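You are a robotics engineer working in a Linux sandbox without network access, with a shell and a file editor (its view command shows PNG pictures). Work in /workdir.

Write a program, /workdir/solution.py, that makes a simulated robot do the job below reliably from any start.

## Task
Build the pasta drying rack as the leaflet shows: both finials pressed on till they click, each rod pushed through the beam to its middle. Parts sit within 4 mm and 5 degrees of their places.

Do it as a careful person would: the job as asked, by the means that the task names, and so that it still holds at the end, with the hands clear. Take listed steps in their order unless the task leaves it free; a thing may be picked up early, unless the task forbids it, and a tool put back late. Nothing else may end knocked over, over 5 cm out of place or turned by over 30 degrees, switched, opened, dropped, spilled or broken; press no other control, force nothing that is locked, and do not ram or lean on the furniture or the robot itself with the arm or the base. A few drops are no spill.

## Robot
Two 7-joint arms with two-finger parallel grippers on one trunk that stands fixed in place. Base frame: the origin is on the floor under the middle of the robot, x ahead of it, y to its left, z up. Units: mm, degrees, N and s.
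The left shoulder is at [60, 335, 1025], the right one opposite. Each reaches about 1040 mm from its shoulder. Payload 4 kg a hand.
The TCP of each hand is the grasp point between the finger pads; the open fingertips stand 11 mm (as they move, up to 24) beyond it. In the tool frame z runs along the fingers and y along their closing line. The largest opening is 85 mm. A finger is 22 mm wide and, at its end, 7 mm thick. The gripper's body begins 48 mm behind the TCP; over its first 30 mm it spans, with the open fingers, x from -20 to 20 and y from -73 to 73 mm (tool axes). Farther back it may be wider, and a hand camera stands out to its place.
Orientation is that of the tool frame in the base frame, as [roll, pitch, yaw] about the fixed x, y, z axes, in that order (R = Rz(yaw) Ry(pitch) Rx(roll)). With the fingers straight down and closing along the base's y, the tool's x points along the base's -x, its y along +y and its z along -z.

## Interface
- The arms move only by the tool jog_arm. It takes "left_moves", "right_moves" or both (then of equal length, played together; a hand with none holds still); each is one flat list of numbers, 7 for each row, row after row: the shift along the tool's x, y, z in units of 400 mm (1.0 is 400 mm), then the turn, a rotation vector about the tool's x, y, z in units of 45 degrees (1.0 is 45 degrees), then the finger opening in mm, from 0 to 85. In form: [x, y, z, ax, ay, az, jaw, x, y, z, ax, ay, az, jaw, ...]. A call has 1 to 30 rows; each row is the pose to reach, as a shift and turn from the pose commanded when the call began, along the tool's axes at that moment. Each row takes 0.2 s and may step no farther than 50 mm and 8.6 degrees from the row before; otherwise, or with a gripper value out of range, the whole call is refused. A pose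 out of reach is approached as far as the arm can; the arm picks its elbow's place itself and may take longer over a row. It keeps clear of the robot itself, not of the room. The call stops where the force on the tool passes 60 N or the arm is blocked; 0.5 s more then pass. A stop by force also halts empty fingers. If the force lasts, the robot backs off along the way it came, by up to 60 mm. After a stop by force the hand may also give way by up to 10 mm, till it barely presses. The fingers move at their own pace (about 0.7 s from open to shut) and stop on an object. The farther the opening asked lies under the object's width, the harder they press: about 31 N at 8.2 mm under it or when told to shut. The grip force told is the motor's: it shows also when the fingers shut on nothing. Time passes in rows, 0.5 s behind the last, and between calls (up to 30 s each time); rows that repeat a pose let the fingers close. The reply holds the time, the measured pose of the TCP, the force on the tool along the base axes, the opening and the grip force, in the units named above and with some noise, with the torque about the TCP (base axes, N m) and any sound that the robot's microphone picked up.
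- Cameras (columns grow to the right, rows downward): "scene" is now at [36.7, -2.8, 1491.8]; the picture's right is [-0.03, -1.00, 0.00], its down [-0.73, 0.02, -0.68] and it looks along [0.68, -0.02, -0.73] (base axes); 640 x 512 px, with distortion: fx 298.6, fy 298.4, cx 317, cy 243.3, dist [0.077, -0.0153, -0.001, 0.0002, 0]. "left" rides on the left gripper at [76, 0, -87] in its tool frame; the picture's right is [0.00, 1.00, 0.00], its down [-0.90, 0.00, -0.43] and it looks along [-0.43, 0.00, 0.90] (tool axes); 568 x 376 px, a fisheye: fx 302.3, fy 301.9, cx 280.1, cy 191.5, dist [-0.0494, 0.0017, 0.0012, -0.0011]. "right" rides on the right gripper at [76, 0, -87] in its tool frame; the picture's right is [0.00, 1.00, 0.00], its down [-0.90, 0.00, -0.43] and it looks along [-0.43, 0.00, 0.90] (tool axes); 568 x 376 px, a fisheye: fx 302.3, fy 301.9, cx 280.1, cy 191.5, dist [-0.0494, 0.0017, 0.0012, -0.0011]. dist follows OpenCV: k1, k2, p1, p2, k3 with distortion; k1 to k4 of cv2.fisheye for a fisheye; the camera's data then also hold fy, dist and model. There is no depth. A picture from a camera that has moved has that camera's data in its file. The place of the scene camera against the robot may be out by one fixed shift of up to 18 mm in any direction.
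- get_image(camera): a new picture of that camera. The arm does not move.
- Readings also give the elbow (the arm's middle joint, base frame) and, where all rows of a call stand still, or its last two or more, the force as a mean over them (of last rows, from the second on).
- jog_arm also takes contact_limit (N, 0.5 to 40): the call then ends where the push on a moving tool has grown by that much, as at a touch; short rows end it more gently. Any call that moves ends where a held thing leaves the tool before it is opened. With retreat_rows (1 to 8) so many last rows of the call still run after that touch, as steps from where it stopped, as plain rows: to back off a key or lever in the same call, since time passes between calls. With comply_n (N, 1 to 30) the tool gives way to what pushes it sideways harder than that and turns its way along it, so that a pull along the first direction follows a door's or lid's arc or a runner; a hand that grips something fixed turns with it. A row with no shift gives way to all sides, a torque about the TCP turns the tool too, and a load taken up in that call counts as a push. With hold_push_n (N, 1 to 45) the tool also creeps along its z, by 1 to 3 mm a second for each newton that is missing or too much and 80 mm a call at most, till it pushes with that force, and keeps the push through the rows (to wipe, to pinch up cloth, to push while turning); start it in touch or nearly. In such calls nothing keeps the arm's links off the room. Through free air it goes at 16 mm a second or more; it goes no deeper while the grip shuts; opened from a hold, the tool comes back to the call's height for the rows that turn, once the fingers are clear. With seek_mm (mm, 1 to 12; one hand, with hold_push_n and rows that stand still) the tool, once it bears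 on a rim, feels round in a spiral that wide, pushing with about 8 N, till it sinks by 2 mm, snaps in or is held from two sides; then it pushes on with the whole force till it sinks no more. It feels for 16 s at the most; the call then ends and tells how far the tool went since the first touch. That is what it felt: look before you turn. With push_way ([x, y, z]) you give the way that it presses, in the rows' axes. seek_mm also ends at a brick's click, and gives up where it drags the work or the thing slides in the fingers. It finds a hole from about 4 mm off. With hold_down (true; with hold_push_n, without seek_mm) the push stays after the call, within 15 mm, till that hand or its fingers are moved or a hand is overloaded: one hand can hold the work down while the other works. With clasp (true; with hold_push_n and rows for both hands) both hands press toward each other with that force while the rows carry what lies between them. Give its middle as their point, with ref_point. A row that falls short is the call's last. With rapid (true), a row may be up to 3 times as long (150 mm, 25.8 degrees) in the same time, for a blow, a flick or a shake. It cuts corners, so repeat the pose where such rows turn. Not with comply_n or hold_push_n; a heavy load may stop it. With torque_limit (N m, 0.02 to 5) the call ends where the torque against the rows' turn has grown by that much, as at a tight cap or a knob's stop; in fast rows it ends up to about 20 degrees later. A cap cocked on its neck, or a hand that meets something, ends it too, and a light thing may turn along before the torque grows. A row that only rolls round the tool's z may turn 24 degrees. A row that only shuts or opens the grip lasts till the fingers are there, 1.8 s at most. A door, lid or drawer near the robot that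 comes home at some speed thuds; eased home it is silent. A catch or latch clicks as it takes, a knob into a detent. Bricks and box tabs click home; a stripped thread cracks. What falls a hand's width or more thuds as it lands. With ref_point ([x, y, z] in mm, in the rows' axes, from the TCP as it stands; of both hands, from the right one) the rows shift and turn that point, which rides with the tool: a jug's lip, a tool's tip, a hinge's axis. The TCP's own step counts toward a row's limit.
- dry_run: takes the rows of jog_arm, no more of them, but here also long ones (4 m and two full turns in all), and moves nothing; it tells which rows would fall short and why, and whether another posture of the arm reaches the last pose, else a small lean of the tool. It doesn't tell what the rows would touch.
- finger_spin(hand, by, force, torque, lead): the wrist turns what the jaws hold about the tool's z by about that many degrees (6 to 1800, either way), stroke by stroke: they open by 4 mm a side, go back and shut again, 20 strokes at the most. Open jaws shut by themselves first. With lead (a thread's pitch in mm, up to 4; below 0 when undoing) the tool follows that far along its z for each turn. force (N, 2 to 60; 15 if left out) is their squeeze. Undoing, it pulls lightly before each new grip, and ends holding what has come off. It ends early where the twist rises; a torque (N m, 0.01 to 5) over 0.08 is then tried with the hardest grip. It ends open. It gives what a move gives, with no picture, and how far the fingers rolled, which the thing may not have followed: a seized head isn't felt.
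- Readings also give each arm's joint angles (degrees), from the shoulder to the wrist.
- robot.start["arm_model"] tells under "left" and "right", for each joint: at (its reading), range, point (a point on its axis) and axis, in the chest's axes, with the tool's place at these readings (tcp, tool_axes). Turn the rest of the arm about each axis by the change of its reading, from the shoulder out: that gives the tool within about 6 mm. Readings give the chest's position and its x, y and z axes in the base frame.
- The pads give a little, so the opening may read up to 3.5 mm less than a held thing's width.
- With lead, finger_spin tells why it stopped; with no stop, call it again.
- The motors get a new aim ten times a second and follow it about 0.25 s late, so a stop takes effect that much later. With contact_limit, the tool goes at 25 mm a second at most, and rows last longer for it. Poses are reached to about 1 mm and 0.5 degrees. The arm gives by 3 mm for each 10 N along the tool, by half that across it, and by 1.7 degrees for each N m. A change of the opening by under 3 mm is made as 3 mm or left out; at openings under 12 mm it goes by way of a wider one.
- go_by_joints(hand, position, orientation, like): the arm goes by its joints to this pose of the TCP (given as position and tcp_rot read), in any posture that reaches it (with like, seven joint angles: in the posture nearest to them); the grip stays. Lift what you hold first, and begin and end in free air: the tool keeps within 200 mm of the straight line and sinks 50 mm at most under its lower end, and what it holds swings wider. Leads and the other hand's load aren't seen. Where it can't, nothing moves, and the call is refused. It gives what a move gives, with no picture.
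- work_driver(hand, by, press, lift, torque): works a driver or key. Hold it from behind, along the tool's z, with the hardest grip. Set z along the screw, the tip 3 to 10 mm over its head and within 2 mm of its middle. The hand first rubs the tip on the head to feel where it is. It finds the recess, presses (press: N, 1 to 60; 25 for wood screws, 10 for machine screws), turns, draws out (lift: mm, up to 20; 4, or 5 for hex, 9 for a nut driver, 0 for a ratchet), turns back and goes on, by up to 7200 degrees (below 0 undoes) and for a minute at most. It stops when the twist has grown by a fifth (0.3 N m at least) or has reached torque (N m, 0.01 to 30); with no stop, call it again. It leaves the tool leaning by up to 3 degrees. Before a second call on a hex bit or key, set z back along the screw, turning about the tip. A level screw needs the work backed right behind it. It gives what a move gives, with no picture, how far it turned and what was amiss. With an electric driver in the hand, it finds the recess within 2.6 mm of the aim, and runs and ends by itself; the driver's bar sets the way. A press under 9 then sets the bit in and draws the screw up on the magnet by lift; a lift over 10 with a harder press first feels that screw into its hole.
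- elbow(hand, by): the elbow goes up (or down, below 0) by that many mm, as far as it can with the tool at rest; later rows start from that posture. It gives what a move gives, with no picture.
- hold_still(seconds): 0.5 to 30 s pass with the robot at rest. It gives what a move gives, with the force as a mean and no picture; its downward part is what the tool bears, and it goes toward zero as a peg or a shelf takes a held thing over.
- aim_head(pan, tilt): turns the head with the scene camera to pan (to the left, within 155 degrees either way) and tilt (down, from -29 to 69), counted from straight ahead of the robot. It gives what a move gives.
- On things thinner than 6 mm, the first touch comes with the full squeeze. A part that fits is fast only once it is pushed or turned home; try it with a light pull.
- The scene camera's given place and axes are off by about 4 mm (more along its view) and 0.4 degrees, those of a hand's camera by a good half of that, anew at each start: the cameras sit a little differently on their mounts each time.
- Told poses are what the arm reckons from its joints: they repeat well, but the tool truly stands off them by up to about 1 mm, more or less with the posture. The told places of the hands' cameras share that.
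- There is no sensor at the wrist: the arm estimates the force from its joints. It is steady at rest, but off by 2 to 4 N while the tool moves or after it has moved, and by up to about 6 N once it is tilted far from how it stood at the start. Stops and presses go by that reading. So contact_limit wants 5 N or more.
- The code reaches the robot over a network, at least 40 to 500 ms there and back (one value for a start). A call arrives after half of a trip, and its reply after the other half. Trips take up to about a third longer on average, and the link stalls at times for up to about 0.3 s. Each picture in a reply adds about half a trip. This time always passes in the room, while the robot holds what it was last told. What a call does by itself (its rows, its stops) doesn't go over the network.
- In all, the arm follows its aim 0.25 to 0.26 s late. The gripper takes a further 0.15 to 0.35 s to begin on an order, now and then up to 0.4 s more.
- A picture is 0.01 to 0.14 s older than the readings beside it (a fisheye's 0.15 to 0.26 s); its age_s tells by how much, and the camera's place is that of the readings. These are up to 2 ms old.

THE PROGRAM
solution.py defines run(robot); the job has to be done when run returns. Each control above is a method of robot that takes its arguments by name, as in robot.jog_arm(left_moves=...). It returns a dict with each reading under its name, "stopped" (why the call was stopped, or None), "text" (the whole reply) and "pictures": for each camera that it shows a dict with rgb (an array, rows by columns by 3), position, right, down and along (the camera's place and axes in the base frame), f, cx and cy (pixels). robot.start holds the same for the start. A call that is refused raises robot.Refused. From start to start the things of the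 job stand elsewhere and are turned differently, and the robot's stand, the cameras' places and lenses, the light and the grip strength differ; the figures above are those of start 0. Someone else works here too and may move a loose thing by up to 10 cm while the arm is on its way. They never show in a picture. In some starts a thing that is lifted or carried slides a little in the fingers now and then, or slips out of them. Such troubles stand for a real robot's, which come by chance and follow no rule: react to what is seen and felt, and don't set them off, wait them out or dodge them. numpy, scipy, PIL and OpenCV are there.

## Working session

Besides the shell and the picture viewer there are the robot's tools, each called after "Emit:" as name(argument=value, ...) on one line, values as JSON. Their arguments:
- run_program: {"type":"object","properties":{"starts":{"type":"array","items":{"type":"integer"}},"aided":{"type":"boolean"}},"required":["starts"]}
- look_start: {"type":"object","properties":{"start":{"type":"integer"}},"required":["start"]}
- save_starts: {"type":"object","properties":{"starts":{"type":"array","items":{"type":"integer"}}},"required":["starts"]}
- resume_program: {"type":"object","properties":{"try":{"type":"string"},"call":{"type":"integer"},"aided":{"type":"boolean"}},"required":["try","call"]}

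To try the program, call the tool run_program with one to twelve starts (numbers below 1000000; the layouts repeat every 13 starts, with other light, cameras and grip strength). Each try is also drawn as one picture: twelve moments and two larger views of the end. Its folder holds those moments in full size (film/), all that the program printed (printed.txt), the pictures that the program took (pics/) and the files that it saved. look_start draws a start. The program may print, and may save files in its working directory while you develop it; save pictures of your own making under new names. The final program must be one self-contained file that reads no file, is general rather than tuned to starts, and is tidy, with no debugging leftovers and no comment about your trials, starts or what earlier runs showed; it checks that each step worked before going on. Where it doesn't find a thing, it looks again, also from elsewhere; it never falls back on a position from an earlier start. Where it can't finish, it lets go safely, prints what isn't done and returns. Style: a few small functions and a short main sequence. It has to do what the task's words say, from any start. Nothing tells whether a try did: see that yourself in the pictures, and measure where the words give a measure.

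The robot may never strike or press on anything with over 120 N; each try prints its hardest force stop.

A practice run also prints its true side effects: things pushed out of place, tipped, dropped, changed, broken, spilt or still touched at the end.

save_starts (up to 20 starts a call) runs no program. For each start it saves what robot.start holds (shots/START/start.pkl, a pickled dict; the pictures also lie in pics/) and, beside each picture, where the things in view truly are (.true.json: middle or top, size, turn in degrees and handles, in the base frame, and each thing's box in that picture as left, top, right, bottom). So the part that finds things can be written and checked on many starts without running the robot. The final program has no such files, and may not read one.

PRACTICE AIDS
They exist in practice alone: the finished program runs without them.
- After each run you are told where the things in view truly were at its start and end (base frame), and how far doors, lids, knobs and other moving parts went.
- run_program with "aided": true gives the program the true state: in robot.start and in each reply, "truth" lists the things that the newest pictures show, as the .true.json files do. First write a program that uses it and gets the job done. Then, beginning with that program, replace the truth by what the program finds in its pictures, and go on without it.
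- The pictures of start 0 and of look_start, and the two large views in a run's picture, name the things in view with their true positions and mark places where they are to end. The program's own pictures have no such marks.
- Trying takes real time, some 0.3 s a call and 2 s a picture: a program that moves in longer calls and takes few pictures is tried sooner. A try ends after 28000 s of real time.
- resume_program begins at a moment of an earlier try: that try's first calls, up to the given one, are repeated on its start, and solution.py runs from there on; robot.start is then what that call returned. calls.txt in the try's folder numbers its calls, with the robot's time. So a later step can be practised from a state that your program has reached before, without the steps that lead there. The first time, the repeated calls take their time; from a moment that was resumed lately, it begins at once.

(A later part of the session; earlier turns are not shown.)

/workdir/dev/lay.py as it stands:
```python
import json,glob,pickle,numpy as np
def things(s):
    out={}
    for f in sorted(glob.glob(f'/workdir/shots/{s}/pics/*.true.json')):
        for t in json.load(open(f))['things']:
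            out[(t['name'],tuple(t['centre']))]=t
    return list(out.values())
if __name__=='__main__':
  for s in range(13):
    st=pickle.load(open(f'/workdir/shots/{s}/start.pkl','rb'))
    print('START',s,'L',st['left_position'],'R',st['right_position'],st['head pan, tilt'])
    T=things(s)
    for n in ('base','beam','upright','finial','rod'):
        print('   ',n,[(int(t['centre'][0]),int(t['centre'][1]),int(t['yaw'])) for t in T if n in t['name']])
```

```bash
cd /workdir; cat dev/act.py; cat dev/dbg.py; cat dev/lg.sh
```

```text
# ---------------------------------------------------------------- checking by sight

def sight(view, part, slack, pivot=None, least=0.6):
    T, share = view.fit(part, slack, pivot)
    if share < least:
        raise Trouble(f"the {part.kind.name} is not where it should be")
    return T


def sight_rack(cell, view):
    """Take the rack's pose from a picture: by the beam once that is on, else by the base."""
    part = next((part for part in cell.built if part.kind is BEAM), cell.built[0])
    level = frame((*part.pose[:2, 3], TABLE_Z + BASE.lying[2, 3] + part.seat[2, 3]), Z, part.pose[:3, 0])
    cell.place_rack(level @ inv(part.seat))
    cell.place_rack(sight(view, part, (5, 4, 1.5, 0.3, 0.3, 1.5), least=0.5) @ inv(part.seat))


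def sight_held(view, arm, eye):
    """Take from a picture how the part sits in the fingers; it may have slid between them."""
    steady, slid = ((1, 0.4, 1, 0.3, 0.5, 0.3), (7, 0.5, 7, 0.5, 8, 0.5)) if eye is arm else ((3, 3, 3, 1, 1, 1), (8, 3, 8, 1, 5, 1))
    fits = view.fit(arm.part, steady, arm.pose), view.fit(arm.part, slid, arm.pose)
    T, share = fits[int(fits[1][1] > fits[0][1] + 0.1)]
    if share < 0.55:
        raise Trouble(f"the {arm.part.kind.name} is not as it was in the hand")
    arm.held, arm.part.pose = inv(arm.pose) @ T, T


def hanging(rod):
    """The seat of a rod that hangs free in its hole: the end that sticks out farther sinks by the hole's play."""
    x, y = rod.seat[0, 3], HOLES[np.abs(HOLES - rod.seat[1, 3]).argmin()]
    droop = np.degrees(0.92 / np.clip(112.5 - abs(x), 12, 28)) * np.sign(x) * (abs(x) > 14)
    return pose((0, y, 178.5), droop * Y) @ pose(x * X)


def sight_seated(cell, view, part):
    """How a part sits in the rack, by a picture in which the rack was just sighted."""
    if part.kind is not ROD:
        return inv(cell.rack) @ sight(view, part, (3, 3, 3, 1, 1, 1), least=0.5)
    for slack in (6, 2):
        part.seat = hanging(part)
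        part.pose = cell.rack @ part.seat
        part.pose = sight(view, part, (slack, 0.5, 0.3, 0.1, 0.2, 1.5), part.pose @ pose(-part.seat[0, 3] * X), 0.5)
        part.seat = inv(cell.rack) @ part.pose
    return part.seat


# ---------------------------------------------------------------- taking, handing over and putting down

def grip_part(cell, plan, slack, pivot=None):
    """Come over a part, make sure of its place, and shut the fingers on it."""
    arm, part = plan.arm, plan.part
    cell.travel(arm, plan.q)
    poses = plan.poses
    arm.exits = [poses[0]]
    for _ in range(3):
        arm.go(poses[1], jaw=cell.opening(poses[2], part.kind, part)[0])
        part.pose, before = sight(cell.look(arm), part, slack, pivot, 0.7), poses[2]
        poses = taking(part.pose, part.kind, plan.grip)
        if apart(before, poses[2])[0] < 6:
            break
    arm.go(poses[1])
    arm.exits = [poses[3]]
    arm.go(poses[2], step=6, contact_limit=10)
    arm.grasp(part, poses[2])


def fetch(cell, kind, seat):
    plan = plan_taking(cell, [part for part in cell.loose if part.kind is kind], partial(seating_cost, cell, kind, seat))
    if not plan:
        raise Trouble(f"no {kind.name} is within reach")
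    plan.part.pose = plan.at
    grip_part(cell, plan, LYING)
    plan.part.origin = plan.part.pose
    cell.loose.remove(plan.part)
    plan.arm.back_out()
    return plan.arm


def hand_over(cell, giver):
    """Pass the beam to the other hand, which can then carry it out ahead of itself."""
    taker, beam, offer = giver.other, giver.part, plan_offer(cell, giver, giver.held)[1]
    if not offer:
        raise Trouble("the beam cannot change hands")
    cell.travel(giver, offer.q)
    giver.stand = giver.q
    plan = cell.reach(taker, [beam.pose @ cross_grip(giver) @ pose(-back * Z) for back in (120, 0)])[1]
    if plan.q is None:
        raise Trouble("the beam cannot change hands")
    cell.travel(taker, plan.q)
    taker.exits = [plan.poses[0]]
    for back in (120, 60):
        taker.go(beam.pose @ cross_grip(giver) @ pose(-back * Z), jaw=60)
        sight_held(cell.look(taker), giver, taker)
    home = beam.pose @ cross_grip(giver)
    taker.go(home, step=10, contact_limit=10)
    taker.grasp(beam, home)
    taker.exits, giver.stand = [], giver.home
    giver.release(50)
    giver.go(giver.pose @ pose(-90 * Z))
    return taker


def put_down(cell, arm):
    """Lay the held part back where it was taken from, if need be on its side."""
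    part = arm.part
    homes = [part.origin @ pose(turn=turn * Y) @ inv(arm.held) for turn in ((0, 90, -90) if part.kind is BEAM else (0,))]
    plan = cheapest([(0, arm, [pose(90 * Z) @ T, T]) for T in homes if T[2, 2] < -0.3], cell.reach)[1]
    if not plan:
        raise Trouble(f"there is no place to put the {part.kind.name} down")
    cell.travel(arm, plan.q)
    arm.move(pose(20 * Z) @ plan.poses[1])
    arm.move(plan.poses[1], step=4, contact_limit=8)
    arm.release(cell.opening(arm.pose, part.kind)[0])
    cell.loose.append(part)
    arm.move(plan.poses[0])


# ---------------------------------------------------------------- seating

PROBES = ((0, 0), (2, 0), (-2, 0), (4, 0), (-4, 0), (0, 2), (0, -2))


def aim(cell, arm, seat, short):
    """The tool pose that has the held part so far short of a seat."""
    return cell.rack @ seat @ pose(-short * arm.part.kind.way) @ inv(arm.held)


def way_left(cell, arm, seat):
    return -(inv(cell.rack @ seat) @ arm.part.pose)[:3, 3] @ arm.part.kind.way


def line_up(cell, arm, eye, seat):
    """Bring the held part squarely before its seat, seeing both in one picture."""
    gap = arm.part.kind.gap
    for _ in range(3):
        arm.go(aim(cell, arm, seat, gap), step=15)
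        view = cell.look(eye)
        sight_rack(cell, view)
        sight_held(view, arm, eye)
        shift, turn = apart(aim(cell, arm, seat, gap), arm.pose)
        if shift < 2.5 and turn < 1.5:
            break
    arm.go(aim(cell, arm, seat, gap))


def press(arm, home, rim, click):
    """Press down toward a tool pose till it is reached, or else till it clicks; false if held up higher than rim."""
    free, pressed, clicks = arm.force[2], 0, arm.heard.count("snap")
    arm.move(pose(-2 * Z) @ home, step=4, contact_limit=10)
    left = arm.pose[2, 3] - home[2, 3]
    while left < rim and arm.force[2] - free < 46 and pressed < 70 and (arm.heard.count("snap") == clicks if click else left > 2):
        arm.move(pose((left - 4) * Z) @ home, step=4, rest=2)
        pressed += 4 - left + (left := arm.pose[2, 3] - home[2, 3])
    if pressed:
        arm.move(pose(pressed * Z) @ arm.pose, step=8)
    return left < rim


def start_rod(cell, arm, seat):
    """Put the held rod's tip into its hole; false if it pushes the beam along instead."""
    rack = cell.rack
    arm.move(aim(cell, arm, seat, 104), step=4, contact_limit=6)
    sight_rack(cell, cell.look(arm))
    left = way_left(cell, arm, seat)
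    cell.place_rack(rack)
    return left < 108.5 and arm.move(aim(cell, arm, seat, ROD_STARTED), step=4, contact_limit=6)


def push_rod(cell, arm, seat):
    """Slide the held rod on to its middle.  It goes a little nose down: the beam leans that way under the drag,
    and would lock on a level rod."""
    for _ in range(3):
        left = way_left(cell, arm, seat)
        tilted = pose(seat[:3, 3] + 0.6 * Z, 2 * np.sign(left) * Y) @ pose(-seat[:3, 3]) @ seat
        arm.move(aim(cell, arm, tilted, left))
        free = arm.move(aim(cell, arm, tilted, 0), step=4, contact_limit=6)
        arm.move(aim(cell, arm, seat, way_left(cell, arm, seat)))
        if free:
            sight_rack(cell, cell.look(arm))
        if not free or abs(way_left(cell, arm, seat)) < 1.5:
            break


def leave(cell, arm, seat=None):
    """Let go of a part that is in the rack, and draw back."""
    part = arm.part
    part.seat, arm.exits = inv(cell.rack) @ part.pose if seat is None else seat, [arm.pose @ pose(-110 * Z)]
    arm.release(cell.opening(arm.pose, part.kind)[0])
    cell.built.append(part)
    cell.place_rack(cell.rack)
    arm.back_out()


def insert(cell, arm, seat):
    """Carry the held part to its seat and put it in; gives the part, and the arm whose camera has it in view."""
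    part, kind, eye = arm.part, arm.part.kind, arm
    plan = plan_seating(cell, arm, kind, arm.held, seat)[1]
    if not plan and kind is BEAM:
        return insert(cell, hand_over(cell, arm), seat)
    if not plan:
        raise Trouble(f"the {kind.name} cannot be seated with this grip")
    cell.travel(arm, plan.q)
    arm.go(plan.poses[0])
    if kind is BEAM:
        arm.stand = arm.q
        eye = cell.face(cell.rack @ pose(170 * Z), [arm.other], -45 * np.sign(arm.other.points[1, 1]), 30) or arm
        arm.stand = arm.home
    view = cell.look(eye)
    sight_rack(cell, view)
    sight_held(view, arm, eye)
    arm.exits, side = plan.poses[:1], inv(arm.held)[:3, 1]
    for along, across in PROBES:
        probe, clicks = plan.seat @ pose(along * np.cross(side, kind.way) + across * side), arm.heard.count("snap")
        line_up(cell, arm, eye, probe)
        arm.exits.append(arm.pose)
        if start_rod(cell, arm, probe) if kind is ROD else press(arm, aim(cell, arm, probe, 0), kind.gap - 14, kind is FINIAL):
            break
        arm.move(arm.exits.pop(), step=10)
    else:
        raise Trouble(f"the {kind.name} does not go in")
    part.clicked = arm.heard.count("snap") > clicks
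    if kind is ROD and not short_of_home(kind, arm.held):
        push_rod(cell, arm, probe)
    leave(cell, arm, None if kind is ROD else plan.seat)
    return part, eye


def centre_rod(cell, eye, rod, seat):
    """Take a rod that is in the beam by its near end and slide it to its middle; gives the arm that did."""
    def price(arm, grip):
        poses = taking(rod.pose, ROD, grip)
        home = cell.rack @ seat @ inv(rod.pose) @ poses[2]
        cost, plan = cell.reach(arm, poses[:3] + [home, home @ pose(-110 * Z)])
        plan.part, plan.grip = rod, grip
        return cost, plan

    plan = cheapest([(abs(lean - 40) + 100 * (arm is not eye), arm, (-75, lean))
                     for arm in cell.arms for lean in (40, 25, 10, -5)], price)[1]
    if not plan:
        raise Trouble("the rod's end is out of reach")
    arm = plan.arm
    if arm is not eye:
        sight_rack(cell, cell.look(cell.face(cell.rack @ seat, [arm], lean=15) or eye))
    grip_part(cell, plan, (2, 0.5, 0.3, 0.1, 0.1, 1), rod.pose @ pose(-rod.seat[0, 3] * X))
    cell.built.remove(rod)
    try:
        push_rod(cell, arm, seat)
    finally:
        if arm.part:
            leave(cell, arm)
    return arm


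def press_finial(cell, finial):
    """Press on a finial with the shut fingers till it clicks, or bears as much as that can take."""
    tips = [cell.rack @ pose(finial.seat[:3, 3] + 14 * Z, yaw * Z) @ frame((0, 0, 0), -Z, X) @ pose(turn=lean * Y) @ pose(-24 * Z)
            for lean in (0, 15, 30) for yaw in (0, 45, -45)]
    plan = cheapest([(3 * number, arm, [pose(up * Z) @ T for up in (90, 15, 0)])
                     for arm in cell.arms for number, T in enumerate(tips)], cell.reach)[1]
    if not plan:
        raise Trouble("the finial is out of reach")
    arm, rack = plan.arm, cell.rack
    cell.travel(arm, plan.q)
    arm.go(plan.poses[0], jaw=85)
    sight_rack(cell, cell.look(arm))
    arm.exits = plan.poses[:1]
    arm.go(cell.rack @ inv(rack) @ plan.poses[1], jaw=0, rest=4)
    finial.clicked = press(arm, cell.rack @ inv(rack) @ plan.poses[2], 12, True)
    arm.back_out()
    arm.release(85)
    return arm


def part_at(cell, kind, seat):
    return next((part for part in cell.built if part.kind is kind and abs(part.seat[1, 3] - seat[1, 3]) < 12), None)


def build_in(cell, kind, seat):
    """One step of the leaflet, taken up from wherever it stands, and checked."""
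    part = part_at(cell, kind, seat)
    if not part:
        part, eye = insert(cell, next((arm for arm in cell.arms if arm.part), None) or fetch(cell, kind, seat), seat)
    else:
        eye = cell.face(cell.rack @ pose(seat[:3, 3]), cell.arms, lean=15)
    for _ in range(4):
        view = cell.look(eye)
        sight_rack(cell, view)
        off = np.linalg.norm(sight_seated(cell, view, part)[:3, 3] - seat[:3, 3])
        if kind is FINIAL and not part.clicked:
            eye = press_finial(cell, part)
        elif kind is ROD and off > 2:
            eye = centre_rod(cell, eye, part, seat)
        elif off < 3.5:
            return
    raise Trouble(f"the {kind.name} does not sit right")


def faults(cell):
    """Look the finished rack over; gives the steps whose parts have worked loose or shifted meanwhile."""
    view = cell.look(cell.face(cell.rack @ pose(178 * Z), cell.arms, lean=15))
    sight_rack(cell, view)
    popped = any("pop" in arm.heard for arm in cell.arms)
    for arm in cell.arms:
        arm.heard = ""
    for part in cell.built:
        part.clicked = not popped
    return [(kind, seat) for kind, seat in STEPS if kind is FINIAL and popped
            or kind is ROD and abs(sight_seated(cell, view, part_at(cell, kind, seat))[0, 3]) > 2.5]


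def recover(cell, put_back):
    """After a trouble: back out, and look over the table anew."""
    for arm in cell.arms:
        arm.stand = arm.home
        arm.back_out()
    for arm in cell.arms:
        if arm.part and put_back:
            put_down(cell, arm)
    cell.survey()


def run(robot):
    robot = Counted(robot)
    cell = Cell(robot)
    cell.survey()
    work(cell, robot, 0)


def work(cell, robot, first):
    todo, fails = list(STEPS[first:]), 0
    while todo:
        kind, seat = todo[0]
        number = [s is seat for _, s in STEPS].index(True)
        try:
            log("STEP", number, kind.name, robot.n)
            build_in(cell, kind, seat)
            todo, fails = todo[1:] or faults(cell), 0
        except Trouble as trouble:
            print(number, trouble)
            log("TROUBLE", trouble)
            fails += 1
            if fails == 3:
                print("not done from step", number)
                break
            recover(cell, fails > 1)
    cell.travel(cell.arms[0], cell.arms[0].home)


import pickle
_LOG=open('log.txt','w')
def log(*a): print(*a,file=_LOG,flush=True)
def LOG(a, tag, extra=''):
    r = a.reply; h = a.side
    more = {k: v for k, v in r.items() if k not in ('stopped', 'text', 't', 'truth', 'pictures') and not k.startswith(('left_', 'right_', 'chest', 'head', 'left joints', 'right joints', 'stopped'))}
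    log(f"  {r['t']:6.1f} {h[0]} {tag} {r[h+'_position']} F{r[h+'_force']} w{r[h+'_width']}/{r[h+'_finger_force']} q{np.round(a.q).astype(int).tolist()} {extra} {(r['stopped'] or '')[:220]} {more or ''}")
def _wrap(cls, name, after):
    old = getattr(cls, name)
    def new(self, *a, **k):
        try: out = old(self, *a, **k)
        except Exception as e:
            log('  EXC', name, type(e).__name__, str(e)[:150]); raise
        after(self, out, a, k); return out
    setattr(cls, name, new)
def r1(v,n=1): return np.round(v,n).tolist()
def six(T): return np.concatenate([T[:3,3],turn_of(T)])
_wrap(Arm, 'swing', lambda s, o, a, k: LOG(s, 'gbj', 'dq %d'%np.abs(a[0]-s.q).max()))
_wrap(Arm, 'move', lambda s, o, a, k: LOG(s, 'move', ('e%s'%r1(six(inv(a[0])@s.pose)) if a and a[0] is not None else '')+(' cl' if 'contact_limit' in k else '')))
NV=[0]
_init=View.__init__
def _vinit(self,picture,*a,**k):
    _init(self,picture,*a,**k); self.picture=picture; self.number=NV[0]; NV[0]+=1
View.__init__=_vinit
_fit=View.fit
def _vfit(self,part,slack,pivot=None):
    self.weakest=0
    T,share=_fit(self,part,slack,pivot)
    P=pose(part.pose[:3,3]) if pivot is None else pivot
    name=getattr(part.kind,'name','pads')
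    log(f"     fit v{self.number} {name} share {share:.2f} weak {self.weakest:.2f} d{r1(six(inv(P)@T@inv(part.pose)@P))} at {r1(T[:3,3])}")
    if not hasattr(self,'fits'): self.fits=[]
    self.fits.append(dict(name=name,before=part.pose,after=T,slack=slack,pivot=pivot,share=share,weak=self.weakest,parts=[(getattr(p.kind,'name',None) or float(p.kind.solids[0].corners[:,1].min()*2),p.pose) for p in self.parts if p is not part]))
    save(self)
    return T,share
View.fit=_vfit
def save(v):
    pickle.dump(dict(picture=v.picture,pose=v.pose,fits=getattr(v,'fits',[]),truth=getattr(v,'truth',None),parts=[(getattr(p.kind,'name',None) or float(p.kind.solids[0].corners[:,1].min()*2),p.pose) for p in v.parts]),open('v%03d.pkl'%v.number,'wb'))
_wrap(Cell,'look',lambda s,o,a,k:(log('     look v%d'%o.number),save(o)))

class Counted:
    def __init__(s,r): s.r=r; s.n=0; s.start=r.start; s.Refused=r.Refused; s.truth=None
    def __getattr__(s,name):
        def call(**k):
            s.n+=1; out=getattr(s.r,name)(**k)
            if name=='get_image' and 'truth' in out:
                log('      T',' | '.join(f"{t['name'].split()[-1][:3]} {[int(v) for v in t['centre']]} {int(t['yaw'])} {t['tilt']} {[int(v) for v in t['foot_top_z']]}" for t in out['truth'] if WANT(t)))
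            if name in('hold_still','get_image') and 'heard' in out: log('   HEARD',out['heard'])
            return out
        return call
WANT=lambda t:t['centre'][2]>775 and t['name'].split()[-1] in('beam','rod','finial')
def resumed(robot,s,step):
    now=dict(robot.start); robot.start.update(pickle.load(open(f'/workdir/shots/{s}/start.pkl','rb')))
    c=Cell(robot)
    for a in c.arms: a.read(robot.hold_still(seconds=0.5))
    far=pose((3000,0,0))
    c.built=[Part(BASE,far,np.eye(4))]+[Part(k,far,seat) for k,seat in STEPS[:step]]
    c.place_rack(c.table@pose((315,590,753.5)))
    c.survey()
    return c
#!/bin/sh
# lg.sh run from to : compact log between STEP numbers
awk -v a="$2" -v b="$3" '/^STEP/{s=$2} s!=""&&s>=a&&s<=b' /workdir/runs/$1/log.txt | grep -v ' gbj \|look v' | sed 's/ q\[[^]]*\]//; s/, /,/g; s/  */ /g' | cut -c1-${4:-170}
```

```bash
cd /workdir; cat dev/h.py; echo ------; cat dev/t17.py; echo ------; cat dev/t24.py; ls runs | tail -30; ls shots; cat shots/0/pics/*scene.true.json | head -c 2500
```

```text
import sys,pickle,glob,json,time,os,re
sys.path.insert(0,'/workdir/dev')
exec(''.join(open('/workdir/dev/%s.py'%n).read() for n in ('core','parts','vision','job','act')))
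from lay import things
np.set_printoptions(precision=2,suppress=True,linewidth=200)
KINDS={k.name:k for k in (BASE,UPRIGHT,BEAM,FINIAL,ROD)}; KINDS['pads']=OPEN_PADS
def start(s): return pickle.load(open(f'/workdir/shots/{s}/start.pkl','rb'))
def draw(v,items,sc=1.6,crop=None,label=''):
    im=cv2.resize(np.clip(v.rgb,0,255).astype(np.uint8)[...,::-1],None,fx=sc,fy=sc,interpolation=cv2.INTER_CUBIC)
    for parts,move,col in items:
        p,_=v.outline(parts,move)
        if len(p):
          for u in (v.pixels(p)+.5)*sc-.5: cv2.circle(im,(int(u[0]*16),int(u[1]*16)),14,col,-1,cv2.LINE_AA,4)
    if crop: im=im[int(crop[1]*sc):int(crop[3]*sc),int(crop[0]*sc):int(crop[2]*sc)].copy()
    cv2.putText(im,str(label),(5,20),0,0.7,(0,255,255),2)
    return im
def show(ims,cols):
    h=max(i.shape[0] for i in ims); w=max(i.shape[1] for i in ims); rows=(len(ims)+cols-1)//cols
    M=np.zeros((rows*h,cols*w,3),np.uint8)
    for k,i in enumerate(ims): M[k//cols*h:k//cols*h+i.shape[0],k%cols*w:k%cols*w+i.shape[1]]=i
    cv2.imwrite('/workdir/pics/a.png',M)
def six(T): return np.concatenate([T[:3,3],turn_of(T)])
def mkparts(l): return [Part(KINDS[n] if isinstance(n,str) else SimpleNamespace(name='hand',solids=fingers(round(abs(n)))),T) for n,T in l]
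def load(f):
    d=pickle.load(open(f,'rb')); v=View(d['picture'],d['pose'],mkparts(d['parts'])); v.d=d
    return v
class FakeRobot:
    class Refused(Exception): pass
    def __init__(self,s): self.start=start(s)
def fake(s,log=False):
    """Cell whose arms move by the model alone."""
    c=Cell.__new__(Cell); r=c.robot=FakeRobot(s); c.loose=[]; c.built=[]
    c.arms=L,R=Arm(r,'left'),Arm(r,'right'); L.other,R.other=R,L
    c.table=find_table([View(r.start['pictures']['scene'])]); c.fixed=furniture(c.table); c.path=[]
    def setq(a,q):
        a.q=q; (at,),(Rm,),_,_=a.forward(q[None]); a.pose=frame(at,Rm[:,2],Rm[:,0]); c.path.append((a.side[0],*at.round().astype(int).tolist()))
        if a.part: a.part.pose=a.pose@a.held
    for a in c.arms: a.swing=lambda q,a=a:setq(a,q)
    c.setq=setq
    return c
------
from h import *
from functools import partial
def setup(s):
    c=fake(s)
    for a in c.arms: a.stand=a.q; a.jaw=85; a.move=lambda T=None,a=a,**k: moveq(c,a,T)
    for a in c.arms: a.home=a.stand=c.resting_posture(a)
    for t in things(s):
        for k in (BASE,BEAM,UPRIGHT,FINIAL,ROD):
            if k.name in t['name'] and 'rest' not in t['name']:
                at=np.array(t['centre'],float)
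                if any(np.linalg.norm(p.pose[:2,3]-at[:2])<3 for p in c.loose+c.built): continue
                T=pose((at[0],at[1],740),(t['yaw']+180+90*(k is ROD))*Z)@k.lying
                if k is BASE:
                    c.built=[Part(BASE,T,np.eye(4))]; c.place_rack(T@pose(turn=180*Z*(T[:3,0]@c.table[:3,0]<0)))
                else: c.loose.append(Part(k,T))
    return c
def moveq(c,a,T):
    if T is not None: c.setq(a,a.solve(T,a.q[None],15)[0][0])
def sim(c,s):
    out=[]; t0=time.time()
    for kind,seat in STEPS:
        t=time.time()
        p=plan_taking(c,[x for x in c.loose if x.kind is kind],partial(seating_cost,c,kind,seat))
        if not p: out.append(kind.name+' NONE'); c.built.append(Part(kind,c.rack@seat,seat)); continue
        a=p.arm; tag=f"{kind.name[0]}{a.side[0].upper()}{p.grip[:2]}"
        try:
            c.travel(a,p.q)
            for T in p.poses[:3]: a.move(T)
            c.loose.remove(p.part); a.part,a.held=p.part,inv(p.poses[2])@p.at; a.move(p.poses[3])
            cost,pl=plan_seating(c,a,kind,a.held,seat)
            if not pl and kind is BEAM:
                cost,o=plan_offer(c,a,a.held); c.travel(a,o.q); a.stand=a.q; b=a.other
                G=p.part.pose@cross_grip(a); c2,o2=c.reach(b,[G@pose(-120*Z),G]); tag+=f'>{cost:.0f},{c2:.0f}'
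                c.travel(b,o2.q); b.move(G); b.part,b.held=p.part,inv(cross_grip(a)); a.part=None; a.move(o.poses[1]); a.stand=a.home; a=b
                cost,pl=plan_seating(c,a,kind,a.held,seat)
            c.travel(a,pl.q)
            for T in pl.poses[:2]: a.move(T)
            if kind is BEAM:
                a.stand=a.q; w=c.face(c.rack@pose(170*Z),[a.other],-45*np.sign(a.other.points[1,1]),30); tag+=' W' if w else ' noW'; a.stand=a.home
            a.move(pl.poses[2]); a.part=None; a.move(pl.poses[3])
            tag+=f':{cost:.0f}'
        except (Trouble,AttributeError,TypeError) as e: tag+=' ERR '+str(e); a.part=None
        p.part.seat=seat; c.built.append(p.part); c.place_rack(c.rack)
        out.append(tag.replace(' ','') if 'ERR' not in tag else tag)
    print(s,round(time.time()-t0),' '.join(out),flush=True)
if __name__=='__main__':
  for s in map(int,sys.argv[1:]):
    c=setup(s); print(s,len(c.loose),end=' '); sim(c,s)
------
# composite rack fit on the old saved views (old fit format)
from h import *
from t22 import rigid,reload
res=[]
for run,ns in (('024_start1',(22,23,24,25,26,28,29,30,34,35,40)),('024_start7',(22,23,24,26,30)),('024_start4',(42,43,60,90,91,99,141,142,143,144,150,152,153)),('024_start12',(38,39,51,53))):
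    run='/workdir/runs/'+run; C=rigid(run)
    for n in ns:
        v=reload(run,n,C); ps=v.parts; v.parts=ps
        base=[p for p in ps if p.kind is BASE][0]; fr=[p for p in ps if p.kind in(BASE,UPRIGHT,BEAM) or p.kind is FINIAL and abs(p.pose[2,3]-961)<4]
        beam=[p for p in fr if p.kind is BEAM]
        if not beam: continue
        lv=frame((*base.pose[:2,3],753.5),Z,base.pose[:3,0])@inv(base.pose)
        for p in ps:
            if p in fr or p.kind is ROD and abs(p.pose[2,3]-932)<4 and (inv(base.pose)@p.pose)[0,3]>-30: p.pose=lv@p.pose
        t=time.time(); M,sh=v.fit(fr,(5,5,1.5,.3,.3,1.5)); t=time.time()-t
        for p in fr: p.pose=M@p.pose
        M2,sh2=v.fit(beam,(1.5,1,1,.2,.3,.4))
        b=beam[0].pose; yaw=np.degrees(np.arctan2(b[1,1],b[0,1]))
        print(run[-7:],n,v.side,'all %.2f'%sh,b[:3,3].round(1),'%.1f'%yaw,'beam %.2f'%sh2,six(inv(b)@M2@b).round(1),'%.1fs'%t)
013_start0
014_start0
015_start0
016_start0
017_start0
018_start0
018_start12
019_start0
019_start1
019_start10
019_start12
019_start2
019_start3
019_start4
019_start5
019_start6
019_start7
019_start8
019_start9
020_start0
021_start0
022_start0
023_start1
023_start12
023_start4
023_start7
024_start1
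024_start12
024_start4
024_start7
0
1
10
11
12
2
3
4
5
6
7
8
9
{"time_s": 0.0, "things": [{"name": "pasta rack base", "centre": [794.0, -82.0, 753.0], "size": [350.0, 110.0, 27.0], "yaw": -87.0, "tilt": 0, "foot_top_z": [740.0, 767.0], "box": [284, 214, 387, 247]}, {"name": "rack upright", "centre": [584.0, 108.0, 754.0], "size": [28.0, 28.0, 215.0], "yaw": -97.0, "tilt": 90, "foot_top_z": [740.0, 768.0], "box": [241, 272, 311, 288]}, {"name": "rack upright", "centre": [584.0, -137.0, 754.0], "size": [28.0, 28.0, 215.0], "yaw": -92.0, "tilt": 90, "foot_top_z": [740.0, 768.0], "box": [321, 271, 392, 284]}, {"name": "rack beam", "centre": [523.0, -15.0, 755.0], "size": [350.0, 28.0, 30.0], "yaw": 90.0, "tilt": 0, "foot_top_z": [740.0, 770.0], "box": [256, 286, 379, 304]}, {"name": "drying rod", "centre": [739.0, 395.0, 756.0], "size": [12.0, 12.0, 200.0], "yaw": -112.0, "tilt": 90, "foot_top_z": [750.0, 762.0], "box": [171, 225, 210, 268]}, {"name": "drying rod", "centre": [723.0, 357.0, 756.0], "size": [12.0, 12.0, 200.0], "yaw": -112.0, "tilt": 90, "foot_top_z": [750.0, 762.0], "box": [182, 228, 222, 271]}, {"name": "drying rod", "centre": [707.0, 318.0, 756.0], "size": [12.0, 12.0, 200.0], "yaw": -112.0, "tilt": 90, "foot_top_z": [750.0, 762.0], "box": [194, 230, 232, 275]}, {"name": "drying rod", "centre": [691.0, 279.0, 756.0], "size": [12.0, 12.0, 200.0], "yaw": -112.0, "tilt": 90, "foot_top_z": [750.0, 762.0], "box": [206, 233, 242, 278]}, {"name": "drying rod", "centre": [670.0, -365.0, 756.0], "size": [12.0, 12.0, 200.0], "yaw": -51.0, "tilt": 90, "foot_top_z": [750.0, 762.0], "box": [398, 236, 452, 274]}, {"name": "drying rod", "centre": [696.0, -397.0, 756.0], "size": [12.0, 12.0, 200.0], "yaw": -51.0, "tilt": 90, "foot_top_z": [750.0, 762.0], "box": [406, 230,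 459, 267]}, {"name": "drying rod", "centre": [723.0, -430.0, 756.0], "size": [12.0, 12.0, 200.0], "yaw": -51.0, "tilt": 90, "foot_top_z": [750.0, 762.0], "box": [413, 225, 467, 260]}, {"name": "drying rod", "centre": [749.0, -463.0, 756.0], "size": [12.0, 12.0, 200.0], "yaw": -51.0, "tilt": 90, "foot_top_z": [750.0, 762.0], "box": [421, 219, 475, 253]}, {"name": "rack finial", "centre": [662.0, 90.0, 754.0], "size": [28.0, 28.0, 28.0], "yaw": -144.0, "tilt": 0, "foot_top_z": [740.0, 767.0], "box": [279, 255, 288, 266]}, {"name": "rack finial", "centre": [649.0, -89.0, 754.0], "size": [28.0, 28.0, 28.0], "yaw": -161.0, "tilt": 0, "foot_top_z": [740.0, 767.0], "box": [335, 257, 344, 268]}]}
```

View /workdir/start0/pics/000_scene.png

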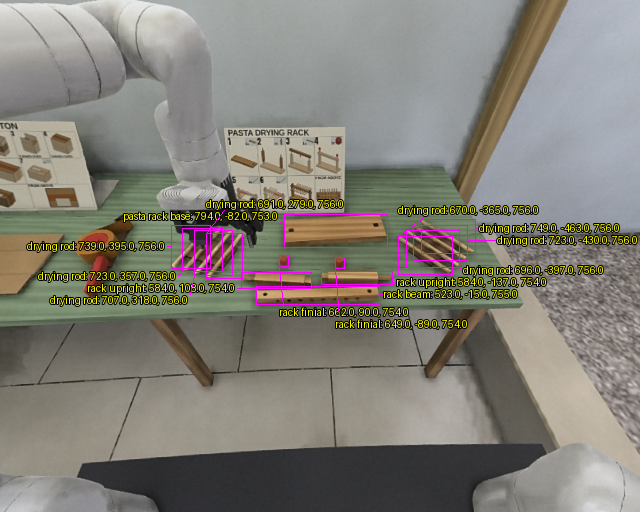

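```bash
cd /workdir/dev; export OMP_NUM_THREADS=1 OPENBLAS_NUM_THREADS=1; (python t17.py 0 1 2 3 4 5 6 > o1.txt 2>&1 &) ; timeout 560 python t17.py 7 8 9 10 11 12 > o2.txt 2>&1; sleep 15; cat o1.txt o2.txt
```

```text
0 13 0 17 uL(-15,32):26 uR(-15,32):26 bR(-10,30)>29,13W:24 fL(0,35):12 fR(0,35):11 rL(-72,54):37 rL(-72,54):29 rL(-72,54):23 rL(-72,54):22 rR(-72,47):24 rR(-72,47):42 rR(-72,47):37 rR(54,45):25
1 13 1 27 uR(-15,32):43 uR(-15,32):24 bR(-10,10)>34,17W:18 fL(0,35):21 fR(0,35):16 rR(-72,54):33 rR(-72,47):19 rL(-72,54):26 rL(-72,54):22 rL(-72,54):17 rL(-72,54):28 rR(-72,47):61 rR(-72,54):21
2 13 2 7 uR(-15,45):49 uR(-15,32):27 bL(-10,10)>27,17W:22 fL(0,35):13 fL(0,35):24 rR(-72,54):6 rR(-72,54):10 rR(-72,54):23 rR(-72,54):23 rR(-72,54):22 rR(-72,54):24 rR(-72,54):25 rR(-72,47):28
3 13 3 13 uL(-15,32):26 uR(-15,32):28 bR(-10,30)>31,13W:24 fL(0,35):17 fR(0,35):19 rL(-72,47):18 rL(-72,54):34 rL(-72,54):22 rL(-72,54):27 rL(-72,54):25 rR(-72,47):22 rR(-72,47):28 rR(-72,47):27
4 13 4 7 uL(-15,32):33 uR(-15,45):28 bR(-10,45)W:32 fL(0,35):15 fL(0,35):23 rL(-72,47):9 rL(-72,54):19 rL(-72,54):23 rL(-72,54):25 rR(-72,54):47 rR(-72,54):28 rR(-72,54):35 rR(-72,54):25
5 13 5 14 uL(-15,45):24 uR(-15,45):22 bR(-10,30)>58,12W:20 fL(0,35):13 fR(0,35):18 rR(-72,54):11 rR(-72,54):14 rL(-72,47):11 rL(-72,54):25 rR(-72,54):25 rR(-72,47):33 rR(-72,47):35 rR(-72,47):24
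7 13 7 26 uR(-15,45):23 uR(-15,32):25 bL(-10,30)>68,45W:25 fL(0,35):24 fR(0,35):32 rL(-72,54):7 rL(-72,54):14 rL(-72,54):18 rL(-72,54):21 rL(-72,54):13 rR(-72,47):11 rR(-72,47):11 rR(-72,47):10
8 13 8 13 uR(-15,32):26 uR(-15,32):25 bL(-10,30)>59,38W:18 fL(0,35):23 fR(0,35):24 rL(-72,54):23 rL(-72,54):23 rL(-72,54):31 rL(-72,54):25 rL(-72,54):12 rR(55,25):15 rR(54,45):32 rR(54,45):32
9 13 9 8 uL(-15,32):25 uR(-15,45):21 bL(-10,45)W:30 fL(0,35):13 fR(0,35):35 rR(-72,54):24 rR(-72,54):25 rR(-72,54):24 rR(-72,54):26 rR(-72,54):26 rR(-72,54):29 rR(-72,54):29 rR(-72,54):28
10 13 10 10 uR(-15,32):31 uR(-15,32):25 bR(-10,45)W:49 fL(0,35):17 fL(0,35):44 rR(-72,54):5 rR(-72,54):12 rR(-72,54):16 rR(-72,54):17 rR(-72,47):27 rR(55,25):26 rR(55,25):24 rR(55,25):26
11 13 11 8 uR(-15,32):26 uR(-15,45):23 bL(-10,45)W:49 fL(0,35):22 fR(0,35):21 rL(-72,54):35 rL(-72,54):35 rL(-72,47):23 rL(-72,47):36 rL(-72,54):11 rL(-72,54):12 rL(-72,54):11 rL(-72,54):11
12 13 12 19 uL(-15,32):44 uL(-15,32):57 bL(-10,30)W:26 fL(0,35):31 fL(0,35):15 rL(55,25):31 rL(55,25):50 rL(55,25):44 rL(55,25):38 rL(55,25):31 rL(-72,47):45 rL(-72,54):43 rL(-72,54):26
```

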